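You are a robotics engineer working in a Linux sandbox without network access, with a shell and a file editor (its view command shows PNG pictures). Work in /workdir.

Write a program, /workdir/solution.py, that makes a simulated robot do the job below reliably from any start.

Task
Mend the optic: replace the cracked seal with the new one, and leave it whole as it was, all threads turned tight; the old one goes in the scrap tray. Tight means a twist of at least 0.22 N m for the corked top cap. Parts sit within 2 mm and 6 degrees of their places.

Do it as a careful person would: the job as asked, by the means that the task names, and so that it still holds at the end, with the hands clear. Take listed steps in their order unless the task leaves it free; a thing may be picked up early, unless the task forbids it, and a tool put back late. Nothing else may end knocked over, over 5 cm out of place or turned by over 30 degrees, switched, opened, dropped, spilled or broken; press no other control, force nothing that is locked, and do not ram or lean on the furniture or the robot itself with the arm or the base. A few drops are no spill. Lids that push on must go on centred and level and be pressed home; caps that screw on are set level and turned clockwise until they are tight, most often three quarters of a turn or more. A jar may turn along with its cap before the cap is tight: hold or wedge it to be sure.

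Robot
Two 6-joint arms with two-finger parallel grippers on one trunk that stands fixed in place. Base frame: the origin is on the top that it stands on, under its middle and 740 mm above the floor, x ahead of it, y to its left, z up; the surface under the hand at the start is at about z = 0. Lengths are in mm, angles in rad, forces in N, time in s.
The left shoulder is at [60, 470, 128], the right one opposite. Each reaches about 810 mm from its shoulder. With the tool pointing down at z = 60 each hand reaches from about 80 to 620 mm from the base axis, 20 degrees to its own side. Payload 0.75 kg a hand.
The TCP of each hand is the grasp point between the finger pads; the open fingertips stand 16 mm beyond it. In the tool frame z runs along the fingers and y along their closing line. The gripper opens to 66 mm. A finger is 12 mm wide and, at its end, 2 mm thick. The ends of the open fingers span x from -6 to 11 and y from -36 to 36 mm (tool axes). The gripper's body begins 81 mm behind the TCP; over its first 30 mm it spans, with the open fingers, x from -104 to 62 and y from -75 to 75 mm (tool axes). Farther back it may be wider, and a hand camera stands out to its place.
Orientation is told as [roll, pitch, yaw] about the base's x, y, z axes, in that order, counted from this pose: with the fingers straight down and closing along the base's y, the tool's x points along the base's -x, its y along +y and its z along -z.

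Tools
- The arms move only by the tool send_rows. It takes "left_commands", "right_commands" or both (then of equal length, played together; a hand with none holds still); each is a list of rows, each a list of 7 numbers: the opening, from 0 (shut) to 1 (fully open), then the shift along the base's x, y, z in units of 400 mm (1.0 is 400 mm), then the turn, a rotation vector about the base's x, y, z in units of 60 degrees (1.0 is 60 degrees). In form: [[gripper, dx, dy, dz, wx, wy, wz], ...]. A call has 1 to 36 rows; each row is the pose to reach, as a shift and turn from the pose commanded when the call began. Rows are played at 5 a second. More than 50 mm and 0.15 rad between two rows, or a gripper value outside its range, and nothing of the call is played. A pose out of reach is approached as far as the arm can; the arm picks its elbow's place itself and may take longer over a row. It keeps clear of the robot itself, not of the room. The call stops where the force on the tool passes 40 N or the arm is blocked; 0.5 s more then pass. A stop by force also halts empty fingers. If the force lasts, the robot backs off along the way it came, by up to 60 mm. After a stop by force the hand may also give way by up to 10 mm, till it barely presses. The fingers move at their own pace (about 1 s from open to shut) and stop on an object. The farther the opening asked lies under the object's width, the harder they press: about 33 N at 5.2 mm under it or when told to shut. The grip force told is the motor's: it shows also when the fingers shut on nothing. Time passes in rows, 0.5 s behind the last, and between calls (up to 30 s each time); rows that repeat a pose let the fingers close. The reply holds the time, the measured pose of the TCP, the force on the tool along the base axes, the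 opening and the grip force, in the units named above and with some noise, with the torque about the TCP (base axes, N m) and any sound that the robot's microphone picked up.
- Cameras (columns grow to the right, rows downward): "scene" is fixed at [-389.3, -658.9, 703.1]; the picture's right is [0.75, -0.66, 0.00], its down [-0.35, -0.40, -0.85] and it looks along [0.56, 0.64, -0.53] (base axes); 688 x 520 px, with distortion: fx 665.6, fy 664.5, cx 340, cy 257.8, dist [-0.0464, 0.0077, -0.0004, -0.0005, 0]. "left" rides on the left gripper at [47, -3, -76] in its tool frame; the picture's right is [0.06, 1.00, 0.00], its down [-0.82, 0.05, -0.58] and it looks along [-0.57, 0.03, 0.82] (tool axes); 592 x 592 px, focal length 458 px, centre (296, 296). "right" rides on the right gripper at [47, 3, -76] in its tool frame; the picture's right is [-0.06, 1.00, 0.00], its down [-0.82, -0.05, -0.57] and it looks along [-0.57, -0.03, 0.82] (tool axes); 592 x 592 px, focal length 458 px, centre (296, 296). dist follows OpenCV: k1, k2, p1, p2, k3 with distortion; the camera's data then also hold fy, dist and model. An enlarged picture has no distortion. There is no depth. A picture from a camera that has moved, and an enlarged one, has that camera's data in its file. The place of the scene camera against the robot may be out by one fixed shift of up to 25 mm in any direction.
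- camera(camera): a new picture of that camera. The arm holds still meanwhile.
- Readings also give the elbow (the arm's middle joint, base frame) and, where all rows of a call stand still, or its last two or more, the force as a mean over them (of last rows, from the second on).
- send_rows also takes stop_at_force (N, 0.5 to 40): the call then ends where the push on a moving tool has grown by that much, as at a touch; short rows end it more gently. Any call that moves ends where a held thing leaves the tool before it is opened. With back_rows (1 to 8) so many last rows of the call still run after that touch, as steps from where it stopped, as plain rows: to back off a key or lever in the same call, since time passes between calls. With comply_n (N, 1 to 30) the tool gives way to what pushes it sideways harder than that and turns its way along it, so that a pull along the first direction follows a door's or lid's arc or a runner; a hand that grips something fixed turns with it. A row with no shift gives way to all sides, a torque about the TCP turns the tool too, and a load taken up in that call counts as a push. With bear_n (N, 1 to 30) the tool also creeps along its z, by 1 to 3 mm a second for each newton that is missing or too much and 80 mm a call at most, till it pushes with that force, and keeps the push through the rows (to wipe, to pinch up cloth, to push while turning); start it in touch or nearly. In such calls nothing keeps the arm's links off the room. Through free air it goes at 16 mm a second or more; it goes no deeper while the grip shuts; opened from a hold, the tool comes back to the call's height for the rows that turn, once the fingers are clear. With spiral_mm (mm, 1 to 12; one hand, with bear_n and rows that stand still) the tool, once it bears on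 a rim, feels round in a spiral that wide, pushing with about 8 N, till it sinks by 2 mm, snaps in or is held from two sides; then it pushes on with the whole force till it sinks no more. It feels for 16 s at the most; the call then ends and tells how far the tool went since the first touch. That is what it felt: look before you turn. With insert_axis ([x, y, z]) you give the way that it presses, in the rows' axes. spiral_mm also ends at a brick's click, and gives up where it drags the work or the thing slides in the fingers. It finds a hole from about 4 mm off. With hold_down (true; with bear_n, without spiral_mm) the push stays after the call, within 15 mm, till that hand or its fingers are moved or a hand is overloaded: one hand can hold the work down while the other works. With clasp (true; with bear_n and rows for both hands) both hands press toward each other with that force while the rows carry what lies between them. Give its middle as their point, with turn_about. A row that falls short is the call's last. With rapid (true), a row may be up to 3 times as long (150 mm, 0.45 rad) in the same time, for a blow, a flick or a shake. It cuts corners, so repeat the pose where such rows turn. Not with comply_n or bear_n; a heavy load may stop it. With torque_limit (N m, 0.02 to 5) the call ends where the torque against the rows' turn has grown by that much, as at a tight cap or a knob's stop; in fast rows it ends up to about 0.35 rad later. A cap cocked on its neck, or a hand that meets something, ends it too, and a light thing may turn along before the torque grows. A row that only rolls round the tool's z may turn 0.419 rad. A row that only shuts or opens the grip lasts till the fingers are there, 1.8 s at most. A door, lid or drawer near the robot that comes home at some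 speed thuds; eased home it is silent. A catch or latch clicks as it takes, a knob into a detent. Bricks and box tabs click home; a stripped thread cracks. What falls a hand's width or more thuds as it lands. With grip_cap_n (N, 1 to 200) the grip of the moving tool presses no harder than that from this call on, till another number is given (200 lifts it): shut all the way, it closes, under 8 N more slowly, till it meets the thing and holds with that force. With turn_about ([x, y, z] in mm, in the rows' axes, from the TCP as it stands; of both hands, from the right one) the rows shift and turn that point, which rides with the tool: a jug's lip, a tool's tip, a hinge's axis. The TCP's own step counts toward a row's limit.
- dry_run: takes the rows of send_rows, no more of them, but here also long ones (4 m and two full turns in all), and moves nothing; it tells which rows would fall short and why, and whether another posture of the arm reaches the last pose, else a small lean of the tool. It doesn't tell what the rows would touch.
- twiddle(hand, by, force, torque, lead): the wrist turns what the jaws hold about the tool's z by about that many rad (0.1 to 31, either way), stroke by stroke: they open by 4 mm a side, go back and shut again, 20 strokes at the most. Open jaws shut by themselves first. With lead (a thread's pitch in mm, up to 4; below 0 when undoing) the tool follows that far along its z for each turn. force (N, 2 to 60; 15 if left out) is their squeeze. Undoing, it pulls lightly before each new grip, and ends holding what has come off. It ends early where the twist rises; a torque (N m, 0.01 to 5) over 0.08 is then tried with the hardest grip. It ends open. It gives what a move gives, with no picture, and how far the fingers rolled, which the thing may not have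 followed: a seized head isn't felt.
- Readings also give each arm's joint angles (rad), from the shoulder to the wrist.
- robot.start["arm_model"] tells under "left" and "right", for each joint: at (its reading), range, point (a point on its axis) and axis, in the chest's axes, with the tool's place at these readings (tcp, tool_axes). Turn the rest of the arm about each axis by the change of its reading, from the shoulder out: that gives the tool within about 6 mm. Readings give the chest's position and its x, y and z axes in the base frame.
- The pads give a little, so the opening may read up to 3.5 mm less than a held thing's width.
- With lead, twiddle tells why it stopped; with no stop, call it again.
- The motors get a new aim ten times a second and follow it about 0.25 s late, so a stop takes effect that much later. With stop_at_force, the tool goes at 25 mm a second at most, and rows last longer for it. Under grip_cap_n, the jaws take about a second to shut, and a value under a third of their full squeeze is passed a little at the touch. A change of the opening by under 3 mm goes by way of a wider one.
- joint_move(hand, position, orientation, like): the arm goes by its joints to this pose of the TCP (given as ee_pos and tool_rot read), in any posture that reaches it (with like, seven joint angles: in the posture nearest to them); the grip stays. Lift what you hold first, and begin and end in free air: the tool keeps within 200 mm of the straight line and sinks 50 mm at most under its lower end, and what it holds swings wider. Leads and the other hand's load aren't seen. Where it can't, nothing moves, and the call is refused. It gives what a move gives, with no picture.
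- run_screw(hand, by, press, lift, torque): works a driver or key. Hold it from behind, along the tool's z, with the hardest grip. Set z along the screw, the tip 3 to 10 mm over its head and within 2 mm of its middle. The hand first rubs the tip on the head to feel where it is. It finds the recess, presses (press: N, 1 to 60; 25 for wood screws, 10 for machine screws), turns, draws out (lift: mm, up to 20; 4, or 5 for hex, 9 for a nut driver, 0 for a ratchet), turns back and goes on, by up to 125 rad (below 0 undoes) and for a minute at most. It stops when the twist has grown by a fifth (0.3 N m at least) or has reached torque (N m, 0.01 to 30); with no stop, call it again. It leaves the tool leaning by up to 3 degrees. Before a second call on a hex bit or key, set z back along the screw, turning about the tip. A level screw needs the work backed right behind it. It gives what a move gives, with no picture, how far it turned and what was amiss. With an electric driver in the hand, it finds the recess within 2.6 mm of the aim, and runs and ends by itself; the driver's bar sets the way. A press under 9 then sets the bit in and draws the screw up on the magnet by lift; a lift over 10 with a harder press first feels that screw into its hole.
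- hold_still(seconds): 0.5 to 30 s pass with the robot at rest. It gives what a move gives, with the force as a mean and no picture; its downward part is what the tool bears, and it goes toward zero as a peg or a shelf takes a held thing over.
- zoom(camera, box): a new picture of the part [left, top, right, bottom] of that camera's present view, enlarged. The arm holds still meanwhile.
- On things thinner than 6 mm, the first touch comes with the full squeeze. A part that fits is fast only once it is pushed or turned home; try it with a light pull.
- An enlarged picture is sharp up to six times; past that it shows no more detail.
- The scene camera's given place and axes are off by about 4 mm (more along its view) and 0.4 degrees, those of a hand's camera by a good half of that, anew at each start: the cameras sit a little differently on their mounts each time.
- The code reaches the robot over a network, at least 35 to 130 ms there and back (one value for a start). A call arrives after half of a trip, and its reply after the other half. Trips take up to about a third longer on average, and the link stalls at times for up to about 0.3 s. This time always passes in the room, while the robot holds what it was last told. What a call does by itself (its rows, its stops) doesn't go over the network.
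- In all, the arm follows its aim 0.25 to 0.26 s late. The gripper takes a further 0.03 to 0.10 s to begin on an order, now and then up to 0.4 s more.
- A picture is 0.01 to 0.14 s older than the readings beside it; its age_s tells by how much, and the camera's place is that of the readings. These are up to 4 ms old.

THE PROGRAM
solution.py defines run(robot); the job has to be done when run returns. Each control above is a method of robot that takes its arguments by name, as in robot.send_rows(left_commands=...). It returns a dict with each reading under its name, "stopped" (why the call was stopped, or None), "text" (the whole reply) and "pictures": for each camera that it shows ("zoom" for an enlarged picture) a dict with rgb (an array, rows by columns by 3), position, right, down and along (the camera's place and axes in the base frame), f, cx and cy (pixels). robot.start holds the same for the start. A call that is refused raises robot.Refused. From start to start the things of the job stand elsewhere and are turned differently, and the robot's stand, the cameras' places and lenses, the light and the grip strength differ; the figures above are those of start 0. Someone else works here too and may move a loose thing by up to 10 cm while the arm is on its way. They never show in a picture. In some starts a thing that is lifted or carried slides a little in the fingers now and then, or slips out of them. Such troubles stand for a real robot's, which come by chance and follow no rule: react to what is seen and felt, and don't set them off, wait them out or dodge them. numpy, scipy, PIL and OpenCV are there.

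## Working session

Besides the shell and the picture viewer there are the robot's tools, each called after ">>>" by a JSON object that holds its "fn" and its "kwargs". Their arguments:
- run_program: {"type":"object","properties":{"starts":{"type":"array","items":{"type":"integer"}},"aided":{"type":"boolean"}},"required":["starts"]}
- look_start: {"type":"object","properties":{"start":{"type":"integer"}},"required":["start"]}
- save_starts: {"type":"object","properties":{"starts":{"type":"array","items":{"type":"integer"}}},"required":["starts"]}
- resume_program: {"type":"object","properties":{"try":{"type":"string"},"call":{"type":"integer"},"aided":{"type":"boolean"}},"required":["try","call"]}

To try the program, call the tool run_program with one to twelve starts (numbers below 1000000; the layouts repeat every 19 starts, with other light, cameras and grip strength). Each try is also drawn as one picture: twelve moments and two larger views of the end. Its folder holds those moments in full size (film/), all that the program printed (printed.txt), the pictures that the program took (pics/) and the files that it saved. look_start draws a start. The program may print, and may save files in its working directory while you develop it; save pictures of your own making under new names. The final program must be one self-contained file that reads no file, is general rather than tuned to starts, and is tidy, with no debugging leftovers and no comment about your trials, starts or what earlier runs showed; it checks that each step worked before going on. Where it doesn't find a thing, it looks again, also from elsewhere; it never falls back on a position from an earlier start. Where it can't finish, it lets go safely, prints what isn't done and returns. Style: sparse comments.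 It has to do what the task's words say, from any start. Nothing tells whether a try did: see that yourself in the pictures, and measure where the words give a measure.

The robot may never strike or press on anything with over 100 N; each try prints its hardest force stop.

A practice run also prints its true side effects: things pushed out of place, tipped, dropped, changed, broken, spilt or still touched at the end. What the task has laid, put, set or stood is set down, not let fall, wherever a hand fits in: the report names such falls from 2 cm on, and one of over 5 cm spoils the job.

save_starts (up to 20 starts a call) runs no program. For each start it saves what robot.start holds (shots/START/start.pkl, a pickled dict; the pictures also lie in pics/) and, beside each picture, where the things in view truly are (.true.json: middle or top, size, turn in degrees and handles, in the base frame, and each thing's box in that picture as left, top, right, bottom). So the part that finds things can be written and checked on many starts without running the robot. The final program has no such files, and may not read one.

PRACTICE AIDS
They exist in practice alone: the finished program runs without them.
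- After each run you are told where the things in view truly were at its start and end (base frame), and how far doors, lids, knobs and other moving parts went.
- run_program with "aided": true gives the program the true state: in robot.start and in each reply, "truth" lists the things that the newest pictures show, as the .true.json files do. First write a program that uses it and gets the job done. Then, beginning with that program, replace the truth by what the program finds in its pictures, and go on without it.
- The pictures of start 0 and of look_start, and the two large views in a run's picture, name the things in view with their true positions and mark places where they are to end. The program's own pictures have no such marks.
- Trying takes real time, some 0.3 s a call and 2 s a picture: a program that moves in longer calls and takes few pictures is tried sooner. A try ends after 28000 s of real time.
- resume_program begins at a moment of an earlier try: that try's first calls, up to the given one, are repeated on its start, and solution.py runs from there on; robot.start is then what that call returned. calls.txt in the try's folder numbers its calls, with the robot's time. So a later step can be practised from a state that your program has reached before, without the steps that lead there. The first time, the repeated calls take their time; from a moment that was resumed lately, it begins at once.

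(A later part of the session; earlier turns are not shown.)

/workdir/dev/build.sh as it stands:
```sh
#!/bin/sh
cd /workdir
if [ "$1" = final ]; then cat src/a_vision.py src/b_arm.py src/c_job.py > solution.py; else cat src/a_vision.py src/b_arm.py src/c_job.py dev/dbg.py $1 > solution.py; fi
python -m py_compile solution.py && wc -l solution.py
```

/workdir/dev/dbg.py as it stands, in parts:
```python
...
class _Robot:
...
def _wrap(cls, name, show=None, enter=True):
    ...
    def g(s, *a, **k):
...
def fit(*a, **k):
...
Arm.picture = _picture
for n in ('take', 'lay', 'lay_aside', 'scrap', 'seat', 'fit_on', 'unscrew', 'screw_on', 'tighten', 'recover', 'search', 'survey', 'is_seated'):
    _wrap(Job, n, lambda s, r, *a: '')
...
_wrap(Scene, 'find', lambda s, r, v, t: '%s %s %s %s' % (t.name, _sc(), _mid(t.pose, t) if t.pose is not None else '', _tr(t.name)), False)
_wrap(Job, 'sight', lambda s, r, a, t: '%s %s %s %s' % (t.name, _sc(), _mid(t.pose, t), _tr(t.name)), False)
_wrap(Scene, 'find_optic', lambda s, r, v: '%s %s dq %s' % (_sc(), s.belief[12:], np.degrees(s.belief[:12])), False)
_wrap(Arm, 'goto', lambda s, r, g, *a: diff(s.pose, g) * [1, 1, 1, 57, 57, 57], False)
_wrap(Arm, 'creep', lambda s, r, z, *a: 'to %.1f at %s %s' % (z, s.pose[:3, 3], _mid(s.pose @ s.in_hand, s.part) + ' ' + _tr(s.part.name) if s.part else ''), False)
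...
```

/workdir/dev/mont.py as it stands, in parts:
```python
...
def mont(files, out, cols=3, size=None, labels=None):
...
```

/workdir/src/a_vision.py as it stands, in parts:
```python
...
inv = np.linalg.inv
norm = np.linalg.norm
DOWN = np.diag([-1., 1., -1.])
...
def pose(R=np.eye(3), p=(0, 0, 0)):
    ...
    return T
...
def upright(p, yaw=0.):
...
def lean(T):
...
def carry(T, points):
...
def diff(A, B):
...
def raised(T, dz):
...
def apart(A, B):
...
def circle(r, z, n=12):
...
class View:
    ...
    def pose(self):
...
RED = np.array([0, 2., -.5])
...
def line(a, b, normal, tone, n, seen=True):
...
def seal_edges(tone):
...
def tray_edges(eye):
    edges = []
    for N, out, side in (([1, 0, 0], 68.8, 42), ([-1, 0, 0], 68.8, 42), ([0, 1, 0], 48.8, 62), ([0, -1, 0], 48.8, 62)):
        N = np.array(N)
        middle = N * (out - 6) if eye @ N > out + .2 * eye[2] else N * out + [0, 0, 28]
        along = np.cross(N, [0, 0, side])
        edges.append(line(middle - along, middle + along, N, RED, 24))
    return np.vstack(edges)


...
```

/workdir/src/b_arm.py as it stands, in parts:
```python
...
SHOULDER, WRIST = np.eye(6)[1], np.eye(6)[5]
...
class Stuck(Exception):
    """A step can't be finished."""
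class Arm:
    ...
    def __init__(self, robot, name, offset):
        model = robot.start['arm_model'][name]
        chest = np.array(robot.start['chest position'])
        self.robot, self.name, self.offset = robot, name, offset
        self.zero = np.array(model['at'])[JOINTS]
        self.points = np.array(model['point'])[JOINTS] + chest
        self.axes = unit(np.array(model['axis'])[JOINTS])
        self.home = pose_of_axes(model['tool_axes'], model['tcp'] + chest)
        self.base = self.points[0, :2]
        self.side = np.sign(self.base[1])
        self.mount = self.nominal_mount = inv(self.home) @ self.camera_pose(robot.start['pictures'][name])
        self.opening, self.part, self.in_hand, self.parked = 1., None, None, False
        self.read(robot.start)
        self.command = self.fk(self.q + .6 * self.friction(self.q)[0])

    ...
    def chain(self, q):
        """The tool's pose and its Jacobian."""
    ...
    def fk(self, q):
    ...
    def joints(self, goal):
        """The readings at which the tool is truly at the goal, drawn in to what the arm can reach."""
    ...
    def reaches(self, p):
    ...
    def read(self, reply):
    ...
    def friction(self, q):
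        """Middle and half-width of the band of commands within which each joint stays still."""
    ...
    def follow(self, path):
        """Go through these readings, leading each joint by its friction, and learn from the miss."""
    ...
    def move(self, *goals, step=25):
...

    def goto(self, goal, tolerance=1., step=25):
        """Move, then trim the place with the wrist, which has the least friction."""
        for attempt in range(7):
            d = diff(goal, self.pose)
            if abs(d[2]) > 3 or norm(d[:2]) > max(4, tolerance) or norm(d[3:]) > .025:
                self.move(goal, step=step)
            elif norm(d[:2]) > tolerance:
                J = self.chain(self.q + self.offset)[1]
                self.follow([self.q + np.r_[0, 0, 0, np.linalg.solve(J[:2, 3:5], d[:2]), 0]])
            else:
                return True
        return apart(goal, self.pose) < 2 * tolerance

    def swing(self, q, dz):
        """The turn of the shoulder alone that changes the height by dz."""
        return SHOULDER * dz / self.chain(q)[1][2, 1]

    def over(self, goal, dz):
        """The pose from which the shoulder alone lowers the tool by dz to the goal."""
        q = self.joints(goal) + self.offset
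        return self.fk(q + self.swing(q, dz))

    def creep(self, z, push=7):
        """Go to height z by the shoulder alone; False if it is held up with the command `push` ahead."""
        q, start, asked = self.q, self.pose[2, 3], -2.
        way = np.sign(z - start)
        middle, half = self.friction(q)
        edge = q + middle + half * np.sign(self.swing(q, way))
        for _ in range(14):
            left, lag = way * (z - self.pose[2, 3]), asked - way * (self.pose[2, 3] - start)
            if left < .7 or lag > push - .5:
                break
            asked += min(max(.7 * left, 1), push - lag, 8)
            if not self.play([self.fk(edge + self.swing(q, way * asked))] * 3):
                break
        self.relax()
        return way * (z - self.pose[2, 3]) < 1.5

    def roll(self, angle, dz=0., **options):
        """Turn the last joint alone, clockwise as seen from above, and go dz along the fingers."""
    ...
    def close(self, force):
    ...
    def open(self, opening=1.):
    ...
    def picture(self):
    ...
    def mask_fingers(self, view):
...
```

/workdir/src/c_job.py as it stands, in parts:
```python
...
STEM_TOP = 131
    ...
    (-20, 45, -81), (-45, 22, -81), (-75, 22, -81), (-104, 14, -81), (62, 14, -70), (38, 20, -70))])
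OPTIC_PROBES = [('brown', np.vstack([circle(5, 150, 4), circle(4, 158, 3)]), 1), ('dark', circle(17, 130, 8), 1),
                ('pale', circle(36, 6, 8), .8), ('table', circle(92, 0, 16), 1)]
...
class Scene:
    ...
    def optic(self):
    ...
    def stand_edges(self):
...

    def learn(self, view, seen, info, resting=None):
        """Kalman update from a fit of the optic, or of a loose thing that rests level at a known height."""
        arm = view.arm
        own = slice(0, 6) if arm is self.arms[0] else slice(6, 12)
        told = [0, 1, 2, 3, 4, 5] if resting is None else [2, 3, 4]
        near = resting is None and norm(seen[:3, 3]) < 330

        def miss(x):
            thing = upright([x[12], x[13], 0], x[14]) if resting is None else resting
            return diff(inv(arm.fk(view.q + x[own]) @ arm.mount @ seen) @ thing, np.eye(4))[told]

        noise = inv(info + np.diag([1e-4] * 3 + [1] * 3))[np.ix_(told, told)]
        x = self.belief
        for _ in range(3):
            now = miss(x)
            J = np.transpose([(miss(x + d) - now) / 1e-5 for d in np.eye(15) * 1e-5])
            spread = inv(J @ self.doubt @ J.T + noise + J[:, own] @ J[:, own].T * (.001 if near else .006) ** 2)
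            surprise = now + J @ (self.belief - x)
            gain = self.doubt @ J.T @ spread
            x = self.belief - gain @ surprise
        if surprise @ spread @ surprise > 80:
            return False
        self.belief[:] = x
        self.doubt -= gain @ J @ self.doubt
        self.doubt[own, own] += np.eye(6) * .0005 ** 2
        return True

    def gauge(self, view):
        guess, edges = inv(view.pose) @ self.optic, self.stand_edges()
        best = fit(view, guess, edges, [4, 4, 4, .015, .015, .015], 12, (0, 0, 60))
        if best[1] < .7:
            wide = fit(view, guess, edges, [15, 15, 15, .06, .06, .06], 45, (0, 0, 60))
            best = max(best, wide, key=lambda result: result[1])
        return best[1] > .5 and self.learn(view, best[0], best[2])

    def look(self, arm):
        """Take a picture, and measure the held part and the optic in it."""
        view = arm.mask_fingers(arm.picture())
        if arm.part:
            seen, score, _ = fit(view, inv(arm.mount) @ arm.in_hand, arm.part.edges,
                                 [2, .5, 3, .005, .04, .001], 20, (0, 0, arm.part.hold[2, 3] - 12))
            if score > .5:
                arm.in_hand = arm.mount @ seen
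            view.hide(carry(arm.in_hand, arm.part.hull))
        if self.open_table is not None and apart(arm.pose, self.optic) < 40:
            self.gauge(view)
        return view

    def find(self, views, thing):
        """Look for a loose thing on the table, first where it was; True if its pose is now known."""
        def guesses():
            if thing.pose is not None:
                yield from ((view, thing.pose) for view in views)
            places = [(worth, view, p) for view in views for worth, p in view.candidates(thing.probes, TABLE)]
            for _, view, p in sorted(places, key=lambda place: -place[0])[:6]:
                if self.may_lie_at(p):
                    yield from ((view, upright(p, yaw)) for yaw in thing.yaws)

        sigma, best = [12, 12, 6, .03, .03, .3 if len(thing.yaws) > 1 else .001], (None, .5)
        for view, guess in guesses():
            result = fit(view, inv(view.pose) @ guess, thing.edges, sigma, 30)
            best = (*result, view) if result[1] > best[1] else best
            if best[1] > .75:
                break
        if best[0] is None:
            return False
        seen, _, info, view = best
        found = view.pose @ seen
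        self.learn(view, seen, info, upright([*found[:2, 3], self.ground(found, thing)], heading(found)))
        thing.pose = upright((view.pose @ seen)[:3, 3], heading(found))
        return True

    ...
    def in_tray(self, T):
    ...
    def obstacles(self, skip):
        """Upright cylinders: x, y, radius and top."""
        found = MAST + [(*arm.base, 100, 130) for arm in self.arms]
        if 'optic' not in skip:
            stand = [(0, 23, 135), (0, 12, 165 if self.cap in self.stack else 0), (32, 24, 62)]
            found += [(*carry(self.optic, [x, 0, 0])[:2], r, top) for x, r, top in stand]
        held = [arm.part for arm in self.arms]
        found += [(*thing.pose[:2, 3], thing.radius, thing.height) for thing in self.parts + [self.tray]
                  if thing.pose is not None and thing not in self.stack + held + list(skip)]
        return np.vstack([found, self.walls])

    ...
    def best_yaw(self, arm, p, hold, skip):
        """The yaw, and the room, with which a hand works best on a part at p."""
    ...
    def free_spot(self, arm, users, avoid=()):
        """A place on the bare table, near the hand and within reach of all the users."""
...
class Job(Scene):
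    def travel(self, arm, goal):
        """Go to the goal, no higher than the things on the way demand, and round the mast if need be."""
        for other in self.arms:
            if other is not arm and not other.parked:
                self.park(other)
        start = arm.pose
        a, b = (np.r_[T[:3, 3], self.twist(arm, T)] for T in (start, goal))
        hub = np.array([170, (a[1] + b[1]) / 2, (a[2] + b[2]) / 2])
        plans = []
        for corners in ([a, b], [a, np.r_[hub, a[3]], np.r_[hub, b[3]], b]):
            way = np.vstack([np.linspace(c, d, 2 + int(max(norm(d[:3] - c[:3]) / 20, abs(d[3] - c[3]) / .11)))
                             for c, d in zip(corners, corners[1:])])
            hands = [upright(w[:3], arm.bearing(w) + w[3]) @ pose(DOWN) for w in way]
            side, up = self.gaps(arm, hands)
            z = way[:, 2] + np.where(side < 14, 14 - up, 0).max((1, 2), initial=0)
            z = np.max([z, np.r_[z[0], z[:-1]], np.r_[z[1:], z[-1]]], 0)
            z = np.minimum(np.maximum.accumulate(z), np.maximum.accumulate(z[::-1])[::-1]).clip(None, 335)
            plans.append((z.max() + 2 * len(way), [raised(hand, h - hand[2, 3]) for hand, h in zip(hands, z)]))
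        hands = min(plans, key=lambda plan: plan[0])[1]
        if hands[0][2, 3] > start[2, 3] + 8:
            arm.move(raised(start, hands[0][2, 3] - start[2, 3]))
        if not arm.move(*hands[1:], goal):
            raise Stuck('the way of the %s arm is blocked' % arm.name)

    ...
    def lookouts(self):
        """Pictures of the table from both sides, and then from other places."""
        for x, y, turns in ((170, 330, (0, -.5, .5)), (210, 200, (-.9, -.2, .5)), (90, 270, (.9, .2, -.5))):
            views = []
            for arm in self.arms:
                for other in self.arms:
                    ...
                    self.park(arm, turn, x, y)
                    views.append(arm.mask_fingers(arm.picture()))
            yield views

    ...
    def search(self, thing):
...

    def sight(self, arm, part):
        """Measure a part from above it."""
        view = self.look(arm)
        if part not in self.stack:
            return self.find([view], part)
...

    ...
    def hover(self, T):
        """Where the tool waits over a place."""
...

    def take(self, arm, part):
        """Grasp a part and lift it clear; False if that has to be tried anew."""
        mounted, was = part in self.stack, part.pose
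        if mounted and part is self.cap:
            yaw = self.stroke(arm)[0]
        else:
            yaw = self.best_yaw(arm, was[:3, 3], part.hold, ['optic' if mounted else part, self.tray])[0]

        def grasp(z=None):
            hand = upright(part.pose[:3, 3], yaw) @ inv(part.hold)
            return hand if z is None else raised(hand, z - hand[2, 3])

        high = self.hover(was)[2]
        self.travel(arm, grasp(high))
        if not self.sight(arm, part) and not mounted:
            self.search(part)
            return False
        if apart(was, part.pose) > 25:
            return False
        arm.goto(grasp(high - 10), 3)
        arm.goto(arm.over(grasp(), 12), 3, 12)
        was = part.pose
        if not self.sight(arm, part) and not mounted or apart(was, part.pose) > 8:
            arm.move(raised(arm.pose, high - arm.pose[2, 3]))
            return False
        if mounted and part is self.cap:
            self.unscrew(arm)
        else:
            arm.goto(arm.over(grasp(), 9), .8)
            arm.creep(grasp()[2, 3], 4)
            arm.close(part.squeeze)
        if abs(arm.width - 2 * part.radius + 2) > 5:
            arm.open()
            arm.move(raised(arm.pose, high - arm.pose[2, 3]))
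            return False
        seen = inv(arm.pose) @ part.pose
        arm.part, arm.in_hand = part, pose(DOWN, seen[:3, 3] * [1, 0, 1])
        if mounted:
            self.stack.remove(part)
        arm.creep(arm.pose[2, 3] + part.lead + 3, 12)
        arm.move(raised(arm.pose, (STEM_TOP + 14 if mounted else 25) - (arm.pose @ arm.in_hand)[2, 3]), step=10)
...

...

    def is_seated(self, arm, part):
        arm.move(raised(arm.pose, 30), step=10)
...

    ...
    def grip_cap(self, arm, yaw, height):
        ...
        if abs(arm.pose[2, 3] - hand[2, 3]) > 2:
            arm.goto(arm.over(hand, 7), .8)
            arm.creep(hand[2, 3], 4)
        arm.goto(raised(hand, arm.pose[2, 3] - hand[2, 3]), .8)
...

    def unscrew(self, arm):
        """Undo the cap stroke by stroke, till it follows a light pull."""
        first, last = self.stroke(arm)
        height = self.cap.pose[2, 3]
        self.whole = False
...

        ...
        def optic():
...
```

```bash
cd /workdir && cat > dev/lg.sh <<'E'
#!/bin/sh
# lg.sh RUN FROM_TIME TO_TIME
grep -v EXTRA /workdir/runs/$1/log.txt | awk -v a=${2:-0} -v b=${3:-99999} '$1>=a && $1<=b' | sed 's/  */ /g' | cut -c1-${4:-200}
E
chmod +x dev/lg.sh; dev/lg.sh 023_start2 215 420
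```

```text
 216.3 c112 =creep True to 165.3 at [134.4 -40. 166.5] [136.2 -39.8 165.5] t1.0 TRUE[140. -42. 167.] t0
 217.7 c114 =look L10 [0.57, 0.88] hand[134.4 -41.4 167.5] optic[136.1 -37.6] held[ 1.4 -0.4 19.8] t0.6 -> [135.5 -40.9 167.7] t1.2 TRUE[140. -42. 168.] t0
 217.7 c114 =take True 
 217.7 c114 lay_aside right
 217.7 c114 lay right [ 76. -156. 0.]
 222.0 c115 =travel right [ 74.9 -156.6 44.8] yaw -169 miss [ 0.3 -0.5 0.5]
 222.0 c116 =look L11 [0.66] hand[ 75.3 -158.4 45.1] optic[136.1 -37.6] held[ 0.5 -0.3 20.1] t0.4 -> [ 75.9 -158. 44.9] t0.9 TRUE[ 78. -158. 46.] t1
 223.9 c117 =goto True [-0.1 1. -0.9 -0.3 0.1 0.2]
 229.6 c122 =creep False to 5.1 at [ 75.7 -155. 19.2] [ 76.3 -154.6 19. ] t0.3 TRUE[ 79. -156. 20.] t1
 234.3 c125 =lay True 
 234.3 c126 =look L12 [] hand[ 75.9 -155.1 85. ] optic[136.1 -37.6] 
 234.3 c126 =find True cap [0.8] [ 76.3 -155.2 18.2] t0.0 TRUE[ 79. -156. 20.] t0
 234.3 c126 =sight True cap [] [ 76.3 -155.2 18.2] t0.0 TRUE[ 79. -156. 20.] t0
 234.3 c126 =lay_aside True 
 234.3 c126 bring tube 
 234.3 c126 take right tube
 239.2 c128 =travel right [129.6 -40.9 165. ] yaw -165 miss [ 0.9 -0.8 -2.2]
 239.2 c129 =look L13 [0.92] hand[130.8 -42.6 162.7] optic[136.1 -37.8] 
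 239.2 c129 =sight True tube [0.93] [136.3 -38.6 98.5] t0.4 TRUE[140. -40. 99.] t0
 241.0 c130 =goto True [-0.3 0.2 -1.5 -0.1 0.1 0.3]
 243.1 c131 =goto True [ 0.1 -0.7 -0.6 -0.3 0. -0.2]
 243.1 c132 =look L14 [0.95] hand[133.1 -39.7 116.6] optic[136.2 -37.4] 
 243.1 c132 =sight True tube [0.88] [136.5 -38.1 98.9] t0.4 TRUE[140. -40. 99.] t0
 246.2 c134 =goto True [-0.1 -0.4 1.1 0.3 -0.1 -0.1]
 251.9 c139 =creep True to 105.9 at [132.3 -39.4 106.2] 
 254.0 c140 =close w 37.9
 257.3 c143 =creep True to 112.4 at [133.1 -39.2 112.8] [136.8 -38.1 105.4] t1.1 TRUE[141. -40. 105.] t1
 259.9 c145 =look L15 [0.84, 0.82] hand[133.1 -41.6 175.1] optic[136.2 -37.4] held[ 4.6 -0.2 28.6] t0.1 -> [137.5 -40.1 167.5] t1.5 TRUE[141. -42. 168.] t1
 259.9 c145 =take True 
 259.9 c145 lay_aside right
 259.9 c145 lay right [ 112. -240. 0.]
 266.4 c147 =travel right [ 111.9 -235.4 53.6] yaw 88 miss [0.4 0.3 0.8]
 266.4 c148 =look L16 [0.94] hand[ 111.8 -235.3 54.6] optic[136.2 -37.4] held[ 4.3 -0.1 28.8] t0.2 -> [ 111.9 -239.7 46.8] t0.3 TRUE[ 111. -242. 47.] t1
 268.3 c149 =goto True [-1. -0.5 1.3 0. -0.1 -0. ]
 275.2 c155 =creep False to 13.8 at [ 111.4 -235.9 28.8] [ 111.4 -240.3 21. ] t0.4 TRUE[ 110. -244. 21.] t0
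 279.9 c158 =lay True 
 279.9 c159 =look L17 [] hand[ 110.8 -235.9 85.6] optic[136.2 -37.4] 
 279.9 c159 =find True tube [0.96] [ 110.1 -240.5 21.1] t0.0 TRUE[ 110. -244. 21.] t0
 279.9 c159 =sight True tube [] [ 110.1 -240.5 21.1] t0.0 TRUE[ 110. -244. 21.] t0
 279.9 c159 =lay_aside True 
 279.9 c159 bring cracked seal 
 279.9 c159 take left cracked seal
 285.9 c161 =travel right [ 170. -330. 330.] yaw 94 miss [-0.3 -1.7 -2.2]
 292.3 c163 =travel left [133.2 -43.8 165. ] yaw -93 miss [ 0.7 -1.2 -2.7]
 292.3 c164 =look L18 [0.82] hand[137.1 -51.4 149.5] optic[139.2 -37.1] 
 292.3 c164 =sight True cracked seal [0.69] [140.1 -38.3 76.9] t2.7 TRUE[140. -40. 76.] t0
 294.1 c165 =goto True [ 0.2 0.5 1.3 -0.1 0. -0.2]
 296.3 c166 =goto True [-0.4 -0.1 2.2 -0.2 0.1 -0.2]
 296.3 c167 =look L19 [0.72] hand[140.3 -45.1 101.6] optic[139.8 -37.1] 
 296.3 c167 =sight True cracked seal [0.75] [140.4 -39.5 76.2] t2.5 TRUE[140. -40. 76.] t0
 306.9 c174 =goto False [ 0.1 -2.5 5.1 -0.9 -0. 0.5]
 311.4 c178 =creep True to 88.0 at [140. -45. 88.3] 
 313.4 c179 =close w 40.4
 319.1 c184 =creep True to 100.5 at [139.2 -46. 101.7] [139.5 -39.6 89.4] t1.3 TRUE[140. -40. 89.] t1
 321.8 c186 =look L20 [0.93, 0.93] hand[139.6 -47.8 168.1] optic[140.1 -37.3] held[ 8.5 -0.1 17.4] t2.0 -> [139.8 -39.8 156. ] t0.5 TRUE[139. -40. 155.] t1
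 321.8 c186 =take True 
 321.8 c186 scrap left
 326.4 c187 =travel left [108.9 215.1 149.4] yaw -90 miss [ 0.4 0.4 -1.6]
 326.4 c188 =look L21 [0.35] hand[109.3 213.1 147.8] optic[140.1 -37.3] held[ 8.5 -0.1 17.4] t2.0 -> [109.3 221.1 135.6] t0.2 TRUE[109. 222. 134.] t2
 326.4 c188 =find False scrap tray [0.07, 0.37, 0.37, 0.37, 0.37, 0.35] [108.8 223.1 15.7] t0.0 TRUE[120. 210. 14.] t0
 326.4 c188 lay_aside left
 326.4 c188 lay left [208. 108. 0.]
 331.5 c189 =travel left [209.6 100.2 42.7] yaw -79 miss [ 0.1 -0. -0.3]
 331.5 c190 =look L22 [0.94] hand[210.1 98.2 42.2] optic[140.1 -37.3] held[ 8.6 -0.1 17.3] t2.2 -> [208.4 106.1 30.2] t0.6 TRUE[209. 107. 30.] t1
 334.8 c192 =goto True [ 0.1 -1.2 1.8 -0.3 -0.1 -0. ]
 340.7 c197 =creep False to 2.6 at [209.3 98.5 18. ] [207.7 106.3 5.9] t0.1 TRUE[208. 105. 6.] t0
 345.4 c200 =lay True 
 345.4 c201 =look L23 [] hand[209.8 95.1 86.8] optic[140.1 -37.3] 
 345.4 c201 =find True cracked seal [0.98] [207.7 106. 5.3] t0.0 TRUE[208. 105. 6.] t0
 345.4 c201 =sight True cracked seal [] [207.7 106. 5.3] t0.0 TRUE[208. 105. 6.] t0
 345.4 c201 =lay_aside True 
 345.4 c201 search scrap tray
 353.1 c204 =travel left [170. 330. 330.] yaw -94 miss [-0.9 1.5 -0.9]
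 368.8 c216 =find True scrap tray [1.0] [117.7 217.2 14. ] t0.0 TRUE[120. 210. 14.] t0
 368.8 c216 =search 
 368.8 c216 =scrap False 
 368.8 c216 take left cracked seal
 374.0 c217 =travel left [208.5 102.1 85. ] yaw -79 miss [-0.1 -0.2 -2.9]
 374.0 c218 =look L30 [] hand[208.8 99.8 82.1] optic[140.1 -37.3] 
 374.0 c218 =find True cracked seal [0.98] [208.1 106.1 5.8] t0.0 TRUE[208. 105. 6.] t0
 374.0 c218 =sight True cracked seal [] [208.1 106.1 5.8] t0.0 TRUE[208. 105. 6.] t0
 375.7 c219 =goto True [ 0.4 -1.1 2.7 -0.3 -0.1 -0. ]
 377.8 c220 =goto True [-0.9 1.5 -2.1 0.5 0.2 -0. ]
 377.8 c221 =look L31 [] hand[209.6 98.8 27.2] optic[140.2 -37.3] 
 377.8 c221 =find True cracked seal [0.96] [208.3 104.6 5.7] t0.0 TRUE[208. 105. 6.] t0
 377.8 c221 =sight True cracked seal [] [208.3 104.6 5.7] t0.0 TRUE[208. 105. 6.] t0
 377.8 c221 =goto True [-0.2 0.2 0.6 0.1 0.1 -0. ]
 381.3 c224 =creep True to 17.5 at [208.5 101.4 18.3] 
 383.3 c225 =close w 40.3
 389.0 c230 =creep True to 30.5 at [209.3 97.9 30.6] [208.8 101. 17.8] t1.7 TRUE[209. 101. 18.] t2
 390.7 c232 =look L32 [0.92] hand[209.9 94.7 45.2] optic[140.4 -37.5] held[ 5.2 -0. 18.1] t1.5 -> [209. 99.2 32.5] t0.5 TRUE[209. 100. 32.] t2
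 390.7 c232 =take True 
 390.7 c232 scrap left
 395.8 c234 =travel left [117.8 212.5 148.3] yaw -88 miss [-0.5 -0.6 0.5]
 395.8 c235 =look L33 [0.27] hand[117.4 209.8 148.3] optic[140.4 -37.5] held[ 5.2 -0. 18.1] t1.5 -> [117.2 214.5 135.6] t0.3 TRUE[117. 215. 135.] t1
 395.8 c235 =find False scrap tray [0.0, 0.0, 0.0, 0.0, 0.0, 0.0] [117.7 217.2 14. ] t0.0 TRUE[120. 210. 14.] t0
 395.8 c235 lay_aside left
 395.8 c235 lay left [208. 96. 0.]
 400.9 c236 =travel left [208.8 91.4 43.2] yaw -79 miss [-0.5 1.9 -2.7]
 400.9 c237 =look L34 [0.92] hand[208.8 91.3 40.3] optic[140.4 -37.5] held[ 5.2 -0. 18. ] t1.7 -> [207.9 96.1 27.7] t0.7 TRUE[208. 97. 28.] t1
 402.8 c238 =goto True [ 0.3 0.8 -1.8 0.3 0. 0. ]
 407.3 c242 =creep False to 3.2 at [209.2 91.2 18.5] [208.4 95.9 5.9] t0.1 TRUE[209. 95. 6.] t1
 412.1 c245 =lay True 
 412.1 c246 =look L35 [] hand[210.6 88. 87.3] optic[140.4 -37.5] 
 412.1 c246 =find True cracked seal [0.97] [208.6 95.4 5.3] t0.0 TRUE[209. 94. 6.] t0
 412.1 c246 =sight True cracked seal [] [208.6 95.4 5.3] t0.0 TRUE[209. 94. 6.] t0
 412.1 c246 =lay_aside True 
 412.1 c246 search scrap tray
 419.6 c249 =travel left [170. 330. 330.] yaw -94 miss [-1. 2. -1.]
```

```bash
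cd /workdir && cat dev/mont.py dev/t1.py; cat > dev/ll.py <<'E'
import pickle, sys, cv2, numpy as np
sys.path.insert(0,'/workdir/dev')
from mont import mont
def load(run):
    start, log = pickle.load(open('/workdir/runs/%s/log.pkl' % run,'rb'))
    for L in log:
        L['pic']['rgb'] = cv2.imdecode(L['pic']['rgb'], 1)
    return start, log
if __name__ == '__main__':
    start, log = load(sys.argv[1])
    ims = []
    for k in sys.argv[2:]:
        im = log[int(k)]['pic']['rgb'].copy()
        cv2.putText(im, 'L'+k, (5,25), 0, .8, (255,255,0), 2)
        ims.append(im)
    mont(ims, '/workdir/dev/m.png', min(3,len(ims)), (500,500))
E
grep -n "in_tray\|=sight\|=find" runs/023_start2/log.txt | tail -22 | cut -c1-170
```

```text
import sys, cv2, numpy as np
def mont(files, out, cols=3, size=None, labels=None):
    ims=[cv2.imread(f) if isinstance(f,str) else f for f in files]
    if size is None: size=(ims[0].shape[1],ims[0].shape[0])
    ims=[cv2.resize(i,size,interpolation=cv2.INTER_AREA) for i in ims]
    for k,i in enumerate(ims):
        cv2.putText(i,str(labels[k] if labels else k),(5,18),0,0.55,(0,255,255),2)
    while len(ims)%cols: ims.append(np.zeros_like(ims[0]))
    cv2.imwrite(out,np.vstack([np.hstack(ims[i:i+cols]) for i in range(0,len(ims),cols)]))
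if __name__=='__main__':
    import os
    out=sys.argv[1]; cols=int(sys.argv[2]); w=int(sys.argv[3]); files=sys.argv[4:]
    im=cv2.imread(files[0])
    mont(files,out,cols,(w,int(w*im.shape[0]/im.shape[1])),[os.path.basename(f)[:-4] for f in files])
import pickle,sys,time; sys.path.insert(0,'dev')
for f in ('a_vision','b_arm','c_job'): exec(open('src/%s.py'%f).read())
from mont import mont
np.set_printoptions(precision=1,suppress=True,linewidth=170)
class RB:
    def dry_run(s,**k): return dict(text='')
ims=[]
for s in map(int,sys.argv[1:]):
    r=RB(); r.start=pickle.load(open('shots/%d/start.pkl'%s,'rb')); am,log=pickle.load(open('runs/021_start%d/log.pkl'%s,'rb'))
    t0=time.time(); j=Job(r); views=[]
    for a in j.arms: a.calibrate_mount([View(a,r.start['pictures'][a.name])])
    for i in (0,1,2,4,5,6):
        l=log[i]; a=j.arms[l['arm']=='right']; a.q=l['q']; views.append(a.mask_fingers(View(a,l['pic'])))
    ok=j.find_optic(views); j.map_table(views); f=[j.find(views,t) for t in (j.tray,j.new)]
    T={t['name']:np.array(t['centre']) for l in log for t in l['truth'] if 'centre' in t}
    print(s,ok,f,'optic',j.belief[12:14]-T['sight tube'][:2],np.degrees(j.belief[14]).round(1),'tray',j.tray.pose[:3,3]-T['scrap tray']*[1,1,0],'seal',j.new.pose[:3,3]-T['seal']*[1,1,0],'dq',np.degrees(j.belief[:12]),'%.1fs'%(time.time()-t0))
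    im=np.zeros(TABLE.shape,np.uint8); im[...,1]=np.clip(j.open_table*3+60*(j.open_table>0),0,255); im=cv2.resize(im,None,fx=2,fy=2)
    px=lambda p:(int((p[0]+260)/2),int((p[1]+480)/2))
    for c in j.obstacles(()): cv2.circle(im,px(c),int(c[2]/2),(255-min(255,int(c[3])),0,min(255,int(c[3])+60)),1)
    y=[t['yaw'] for l in log for t in l['truth'] if t['name']=='leaflet']
    if y: cv2.polylines(im,[np.int32([px(p) for p in carry(upright(T['leaflet'],np.radians(y[0])),[[210,96,0],[210,-96,0],[-210,-96,0],[-210,96,0]])])],1,(255,255,255))
    for a in j.arms:
        if a.reaches(j.hover(j.optic)):
            a.q=a.ik(upright(j.hover(j.optic),a.bearing(j.optic[:3,3]))@pose(DOWN),a.q); a.part=j.cap; a.in_hand=j.cap.hold
            p=j.free_spot(a,[a]); cv2.circle(im,px(p),10,(0,255,255),2); print('   ',a.name,p,np.degrees(j.stroke(a))); a.part=None
    ims.append(im[::-1].copy())
mont(ims,'dev/m.png',6,(320,384))
321: 326.4 c188     =find False scrap tray [0.07, 0.37, 0.37, 0.37, 0.37, 0.35] [108.8 223.1  15.7] t0.0 TRUE[120. 210.  14.] t0
343: 345.4 c201      =find True cracked seal [0.98] [207.7 106.    5.3] t0.0 TRUE[208. 105.   6.] t0
344: 345.4 c201      =sight True cracked seal [] [207.7 106.    5.3] t0.0 TRUE[208. 105.   6.] t0
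363: 368.8 c216      =find True scrap tray [1.0] [117.7 217.2  14. ] t0.0 TRUE[120. 210.  14.] t0
371: 374.0 c218     =find True cracked seal [0.98] [208.1 106.1   5.8] t0.0 TRUE[208. 105.   6.] t0
372: 374.0 c218     =sight True cracked seal [] [208.1 106.1   5.8] t0.0 TRUE[208. 105.   6.] t0
379: 377.8 c221     =find True cracked seal [0.96] [208.3 104.6   5.7] t0.0 TRUE[208. 105.   6.] t0
380: 377.8 c221     =sight True cracked seal [] [208.3 104.6   5.7] t0.0 TRUE[208. 105.   6.] t0
404: 395.8 c235     =find False scrap tray [0.0, 0.0, 0.0, 0.0, 0.0, 0.0] [117.7 217.2  14. ] t0.0 TRUE[120. 210.  14.] t0
424: 412.1 c246      =find True cracked seal [0.97] [208.6  95.4   5.3] t0.0 TRUE[209.  94.   6.] t0
425: 412.1 c246      =sight True cracked seal [] [208.6  95.4   5.3] t0.0 TRUE[209.  94.   6.] t0
444: 436.0 c261      =find True scrap tray [1.0] [118.2 216.   13.6] t0.0 TRUE[120. 210.  14.] t0
453: 442.3 c264     =find True cracked seal [0.91] [206.9  94.3   5.3] t0.0 TRUE[209.  94.   6.] t0
454: 442.3 c264     =sight True cracked seal [] [206.9  94.3   5.3] t0.0 TRUE[209.  94.   6.] t0
463: 449.1 c269     =find True cracked seal [0.97] [206.9  92.9   6. ] t0.0 TRUE[209.  94.   6.] t0
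464: 449.1 c269     =sight True cracked seal [] [206.9  92.9   6. ] t0.0 TRUE[209.  94.   6.] t0
492: 472.4 c287     =find True scrap tray [0.07, 0.47, 0.47, 0.47, 0.07, 0.07] [118.4 212.4  14.5] t0.0 TRUE[120. 210.  14.] t0
513: 490.6 c300     =find False cracked seal [0.22, 0.27] [118.  212.3   7.8] t0.0 TRUE[120. 211.  10.] t0
514: 490.6 c300     =sight False cracked seal [] [118.  212.3   7.8] t0.0 TRUE[120. 211.  10.] t0
531: 513.6 c314      =find False cracked seal [0.38, 0.28, 0.31, 0.36, 0.28, 0.25] [118.  212.3   7.8] t0.0 TRUE[120. 211.  10.] t0
545: 537.0 c327      =find False cracked seal [0.26, 0.26, 0.24, 0.17, 0.17, 0.16] [118.  212.3   7.8] t0.0 TRUE[120. 211.  10.] t0
560: 564.5 c341      =find False cracked seal [0.17, 0.3, 0.25, 0.22, 0.24, 0.21] [118.  212.3   7.8] t0.0 TRUE[120. 211.  10.] t0
```

```bash
cd /workdir && grep "=look" runs/023_start2/log.txt | tail -4 | cut -c1-120; python - <<'E'
import sys; sys.path.insert(0,'dev')
from ll import *
start, log = load('023_start2')
print(len(log))
ks=[21,33]+[k for k in range(len(log)) if 285<log[k]['call']<301]+[6]
ims=[log[k]['pic']['rgb'][...,::-1].copy() for k in ks]
mont(ims,'dev/m.png',3,(480,480),ks)
E
```

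```text
 467.1 c284     =look  L44 [0.94] hand[201.8  84.9  43.2] optic[140.5 -37.6] held[ 6.7  0.  18. ] t0.0 -> [208.6  85.5  
 472.4 c287     =look  L45 [0.58] hand[109.  215.  147.5] optic[140.5 -37.6] held[ 5.1  0.  19.8] t0.8 -> [114.  215.  1
 476.2 c289      =look  L46 [0.23] hand[112.  210.2  62.6] optic[140.4 -37.5] held[ 5.1  0.  19.8] t0.8 -> [116.8 210.2 
 490.6 c300     =look  L47 [] hand[111.7 207.5  85.8] optic[140.4 -37.5] 
66
```

View /workdir/dev/m.png

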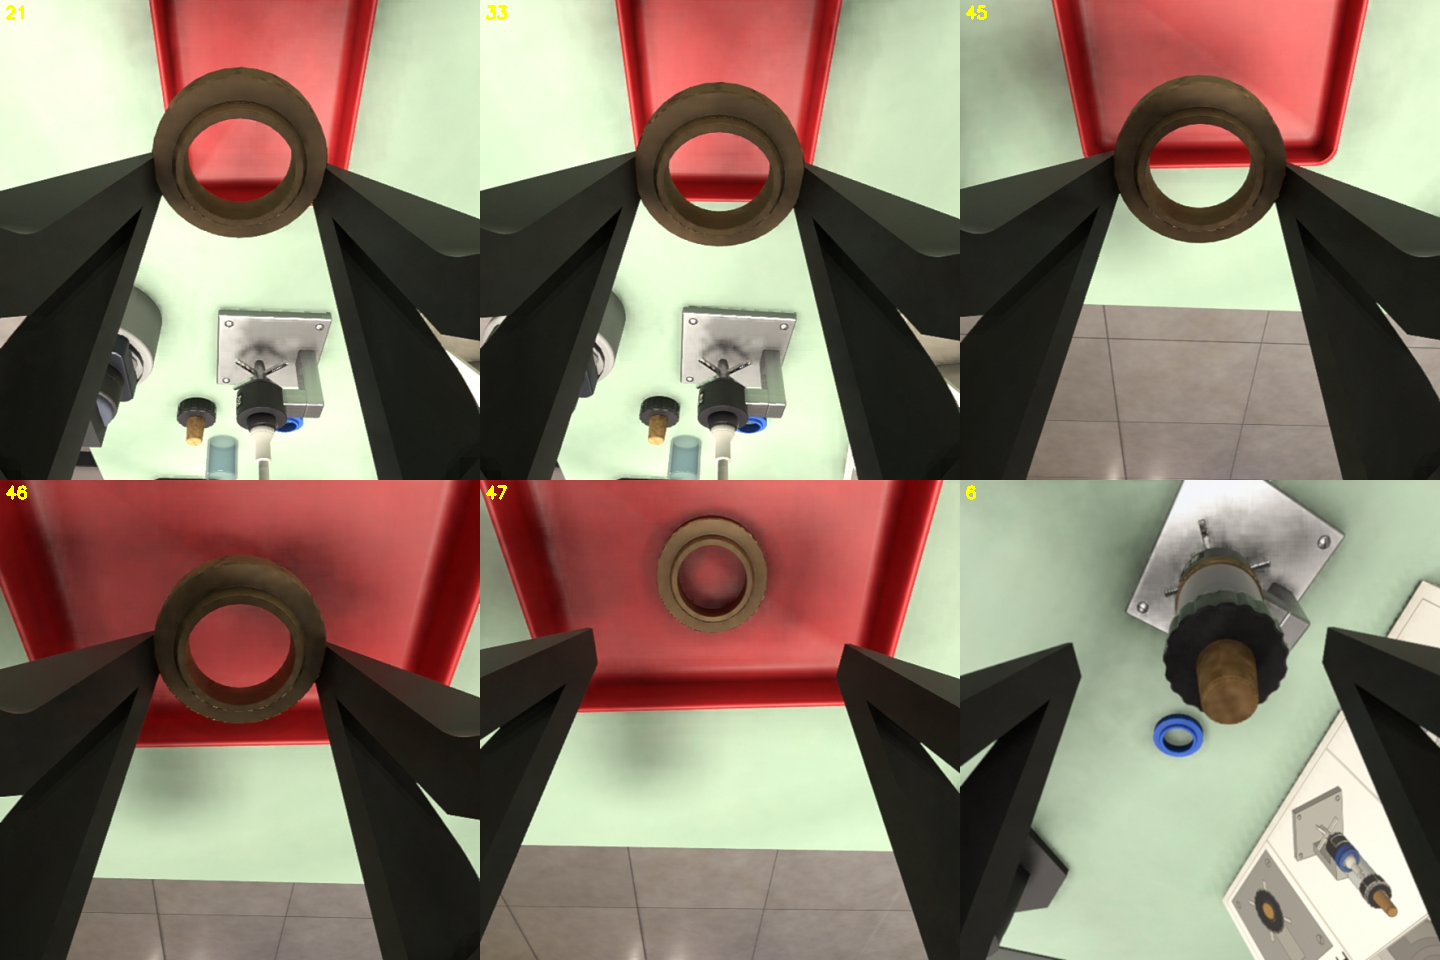

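```bash
cd /workdir && python - <<'E'
import re
def sub(f, a, b, n=1):
    s = open(f).read()
    assert s.count(a) >= 1, (f, a)
    assert n is None or s.count(a) == n, (f, a, s.count(a))
    open(f, 'w').write(s.replace(a, b))
A, B, C = 'src/a_vision.py', 'src/b_arm.py', 'src/c_job.py'
sub(A, "edges.append(line(middle - along, middle + along, N, RED, 24))", "edges.append(line(middle - along, middle + along, N, RED, 36))")

# goto with a shoulder-only landing
s = open(B).read()
i, j = s.index("    def goto("), s.index("    def creep(")
s = s[:i] + '''    def swing(self, q, dz):
        """The turn of the shoulder alone that changes the height by dz."""
        return SHOULDER * dz / self.chain(q)[1][2, 1]

    def goto(self, goal, tolerance, above=0., step=25):
        """Stand about this far above the goal, such that the shoulder alone lowers the tool to it.

        The last millimetres are made with the wrist, which has the least friction.
        """
        aim = self.joints(goal) + self.offset
        aim = self.fk(aim + self.swing(aim, above))
        for _ in range(8):
            q, height = self.q + self.offset, self.pose[2, 3] - goal[2, 3]
            landing, J = self.chain(q - self.swing(q, height))
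            d = diff(goal, landing)
            if norm(d[:2]) > max(4, tolerance) or norm(d[3:]) > .03 or abs(height - above) > 12:
                self.move(aim, step=step)
            elif not -3 < height - above < 5:
                self.creep(aim[2, 3])
            elif norm(d[:2]) > tolerance:
                self.follow([self.q + np.r_[0, 0, 0, np.linalg.solve(J[:2, 3:5], d[:2]), 0]])
            else:
                break
        return norm(d[:2]) < 2 * tolerance

''' + s[j:]
s = s.replace("self.opening, self.part, self.in_hand, self.parked = 1., None, None, False",
              "self.opening, self.part, self.in_hand = 1., None, None\n        self.parked = self.gauged = False")
open(B, 'w').write(s)

sub(C, '''        guess, edges = inv(view.pose) @ self.optic, self.stand_edges()
        best = fit(view, guess, edges, [4, 4, 4, .015, .015, .015], 12, (0, 0, 60))
        if best[1] < .7:
            wide = fit(view, guess, edges, [15, 15, 15, .06, .06, .06], 45, (0, 0, 60))
            best = max(best, wide, key=lambda result: result[1])
''', '''        guess, edges = inv(view.pose) @ self.optic, self.stand_edges()
        best = fit(view, guess, edges, [4, 4, 4, .015, .015, .015], 12, (0, 0, 60))
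        for p in [(0, 0, 0), *circle(12, 0, 6), *circle(24, 0, 10)]:
            if best[1] > .7:
                break
            wide = fit(view, guess @ pose(p=p), edges, [12, 12, 15, .05, .05, .05], 30, (0, 0, 60))
            best = max(best, wide, key=lambda result: result[1])
''')
sub(C, '''    def learn(self''', '''    def edges_at(self, thing, T):
        return seal_edges(-RED) if thing is self.old and self.in_tray(T) else thing.edges

    def learn(self''')
sub(C, '''            seen, score, _ = fit(view, inv(arm.mount) @ arm.in_hand, arm.part.edges,
''', '''            seen, score, _ = fit(view, inv(arm.mount) @ arm.in_hand, self.edges_at(arm.part, arm.pose),
''')
sub(C, '''apart(arm.pose, self.optic) < 40:
            self.gauge(view)''', '''apart(arm.pose, self.optic) < 70:
            arm.gauged = self.gauge(view)''')
sub(C, "result = fit(view, inv(view.pose) @ guess, thing.edges, sigma, 30)", "result = fit(view, inv(view.pose) @ guess, self.edges_at(thing, guess), sigma, 30)")
sub(C, '''        held = [arm.part for arm in self.arms]
''', '''        if self.tray in skip:
            found += [(x, y, 4, self.tray.height) for x, y, _ in carry(self.tray.pose, TRAY_RIM)]
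        held = [arm.part for arm in self.arms]
''')
sub(C, '''OPTIC_PROBES =''', '''TRAY_RIM = (circle(90, 0, 36) * [1, .75, 1]).clip([-64, -44, 0], [64, 44, 0])
OPTIC_PROBES =''')
sub(C, "                    views.append(arm.mask_fingers(arm.picture()))", "                    views.append(self.look(arm))")
sub(C, '''            z = way[:, 2] + np.where(side < 14, 14 - up, 0).max((1, 2), initial=0)''', '''            z = way[:, 2] + np.where(side < margin, margin - up, 0).max((1, 2), initial=0)''')
sub(C, '''        start = arm.pose
        a, b =''', '''        start, margin = arm.pose, 14 if arm.gauged else 28
        a, b =''')
sub(C, '''    def sight(self, arm, part):''', '''    def approach(self, arm, hand):
        """Go to a pose over the optic, from higher up unless the hand is sure of where the optic is."""
        for height in (55, 90, 30):
            if not arm.gauged:
                self.travel(arm, raised(hand, height))
                self.look(arm)
            if arm.gauged:
                self.travel(arm, hand)
                view = self.look(arm)
                if arm.gauged:
                    return view
        raise Stuck('the optic is not to be made out')

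    def sight(self, arm, part, view=None):''')
sub(C, '''        view = self.look(arm)
        if part not in self.stack:''', '''        view = view or self.look(arm)
        if part not in self.stack:''')
s = open(C).read()
i, j = s.index("    def take("), s.index("    def is_seated(")
s = s[:i] + '''    def take(self, arm, part):
        """Grasp a part and lift it clear; False if that has to be tried anew."""
        mounted, was = part in self.stack, part.pose
        stroke = mounted and part is self.cap and self.stroke(arm)
        yaw = stroke[0] if stroke else self.best_yaw(arm, was[:3, 3], part.hold, ['optic' if mounted else part])[0]
        high = self.hover(was)[2]

        def grasp(z=None):
            hand = upright(part.pose[:3, 3], yaw) @ inv(part.hold)
            return hand if z is None else raised(hand, z - hand[2, 3])

        def retreat():
            arm.open()
            arm.move(raised(arm.pose, high - arm.pose[2, 3]))
            return False

        if mounted:
            self.sight(arm, part, self.approach(arm, grasp(high)))
        else:
            self.travel(arm, grasp(high))
            if not self.sight(arm, part):
                self.search(part)
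                return False
        if apart(was, part.pose) > 25:
            return False
        arm.goto(grasp(high - 10), 3)
        arm.goto(grasp(), 3, 12, 12)
        was = part.pose
        seen = self.sight(arm, part)
        if not (arm.gauged if mounted else seen) or apart(was, part.pose) > 8:
            return retreat()
        if stroke:
            self.unscrew(arm, *stroke)
        else:
            arm.goto(grasp(), .8, 10)
            arm.creep(grasp()[2, 3], 4)
            arm.close(part.squeeze)
        if abs(arm.width - 2 * part.radius + 2) > 5:
            return retreat()
        seen = inv(arm.pose) @ part.pose
        arm.part, arm.in_hand = part, pose(DOWN, seen[:3, 3] * [1, 0, 1])
        if mounted:
            self.stack.remove(part)
        arm.creep(arm.pose[2, 3] + part.lead + 3, 12)
        arm.move(raised(arm.pose, (STEM_TOP + 14 if mounted else 25) - (arm.pose @ arm.in_hand)[2, 3]), step=10)
        self.look(arm)
        return True

    def lay(self, arm, p, skip=()):
        """Set the held part down at p; False if something lies there."""
        part = arm.part
        yaw = self.best_yaw(arm, p, arm.in_hand, skip)[0]
        self.travel(arm, raised(upright(p, yaw) @ inv(arm.in_hand), 45 if skip else 25))
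        self.look(arm)
        hand = upright(p, yaw) @ inv(arm.in_hand)
        arm.goto(hand, 3, 12, 8)
        arm.creep(hand[2, 3] - 15, 4)
        rest = arm.pose @ arm.in_hand
        if rest[2, 3] > p[2] + 8:
            arm.move(raised(arm.pose, 30))
            return False
        part.pose = upright(rest[:3, 3], yaw)
        arm.open(.85)
        arm.move(raised(arm.pose, self.hover(rest)[2] - arm.pose[2, 3]), step=15)
        arm.open()
        return True

    def lay_aside(self, arm, users=None):
        tried = []
        while len(tried) < 4:
            tried.append(self.free_spot(arm, users or [arm], tried))
            part = arm.part
            if self.lay(arm, tried[-1]):
                self.sight(arm, part)
                return True
        raise Stuck('the %s can not be set down' % arm.part.name)

    def inspect_tray(self, arm, *contents):
        p = self.tray.pose[:3, 3]
        yaw = self.best_yaw(arm, p, self.old.hold, [self.tray, *contents])[0]
        self.travel(arm, upright(p, yaw) @ pose(DOWN, (-45, 0, 150)))
        view = self.look(arm)
        for thing in (self.tray, *contents):
            if not self.find([view], thing):
                self.search(thing)

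    def scrap(self, arm):
        part = arm.part
        self.inspect_tray(arm)
        if arm.reaches(self.hover(self.tray.pose)) and self.lay(arm, np.r_[self.tray.pose[:2, 3], 4], [self.tray]):
            self.inspect_tray(arm, part)
            return self.in_tray(part.pose)
        self.lay_aside(arm)
        return False

    def seat(self, arm, yaw, height):
        """Lower the held part over the stem till it rests at this height; False if it won't."""
        part = arm.part

        def hand():
            return upright([*self.optic[:2, 3], height], yaw) @ inv(arm.in_hand)

        self.approach(arm, raised(hand(), STEM_TOP + 14 - height))
        arm.goto(raised(hand(), STEM_TOP + 12 - height), 1.5)
        gap = part.seat + part.lead + 6 - height
        arm.goto(hand(), 2, gap, 8)
        for miss in ([0, 0], [0, 0], [1.5, 0], [-.8, 1.3], [-.8, -1.3]):
            self.look(arm)
            if lean(pose(DOWN) @ arm.in_hand) > (.07 if part is self.cap else .2):
                break
            arm.goto(pose(p=[*miss, 0]) @ hand(), .5, gap)
            arm.creep(hand()[2, 3] - 8, 5)
            if arm.pose[2, 3] < hand()[2, 3] + 2.5:
                return True
            arm.creep(hand()[2, 3] + gap, 12)
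        arm.move(raised(arm.pose, STEM_TOP + 14 - (arm.pose @ arm.in_hand)[2, 3]), step=10)
        return False

''' + s[j:]
s = s.replace('''            arm.goto(arm.over(hand, 7), .8)
''', '''            arm.goto(hand, .8, 7)
''')
s = s.replace('''    def unscrew(self, arm):
        """Undo the cap stroke by stroke, till it follows a light pull."""
        first, last = self.stroke(arm)
''', '''    def unscrew(self, arm, first, last):
        """Undo the cap stroke by stroke, till it follows a light pull."""
''')
open(C, 'w').write(s)
D = 'dev/dbg.py'
sub(D, "_wrap(Job, 'sight', lambda s, r, a, t:", "_wrap(Job, 'sight', lambda s, r, a, t, *v:")
sub(D, "_wrap(Arm, 'goto', lambda s, r, g, *a: diff(s.pose, g) * [1, 1, 1, 57, 57, 57], False)",
 """def _land(s, g):
    q = s.q + s.offset; h = s.pose[2, 3] - g[2, 3]; d = diff(s.fk(q - s.swing(q, h)), g) * [1, 1, 1, 57, 57, 57]; d[2] = h; return d
_wrap(Arm, 'goto', lambda s, r, g, *a: _land(s, g), False)""")
sub(D, "'survey', 'is_seated'):", "'survey', 'is_seated', 'approach', 'inspect_tray'):")
E
grep -n "over(" src/*.py | grep -v "hover\|recover"; dev/build.sh
```

```text
1227 solution.py
```

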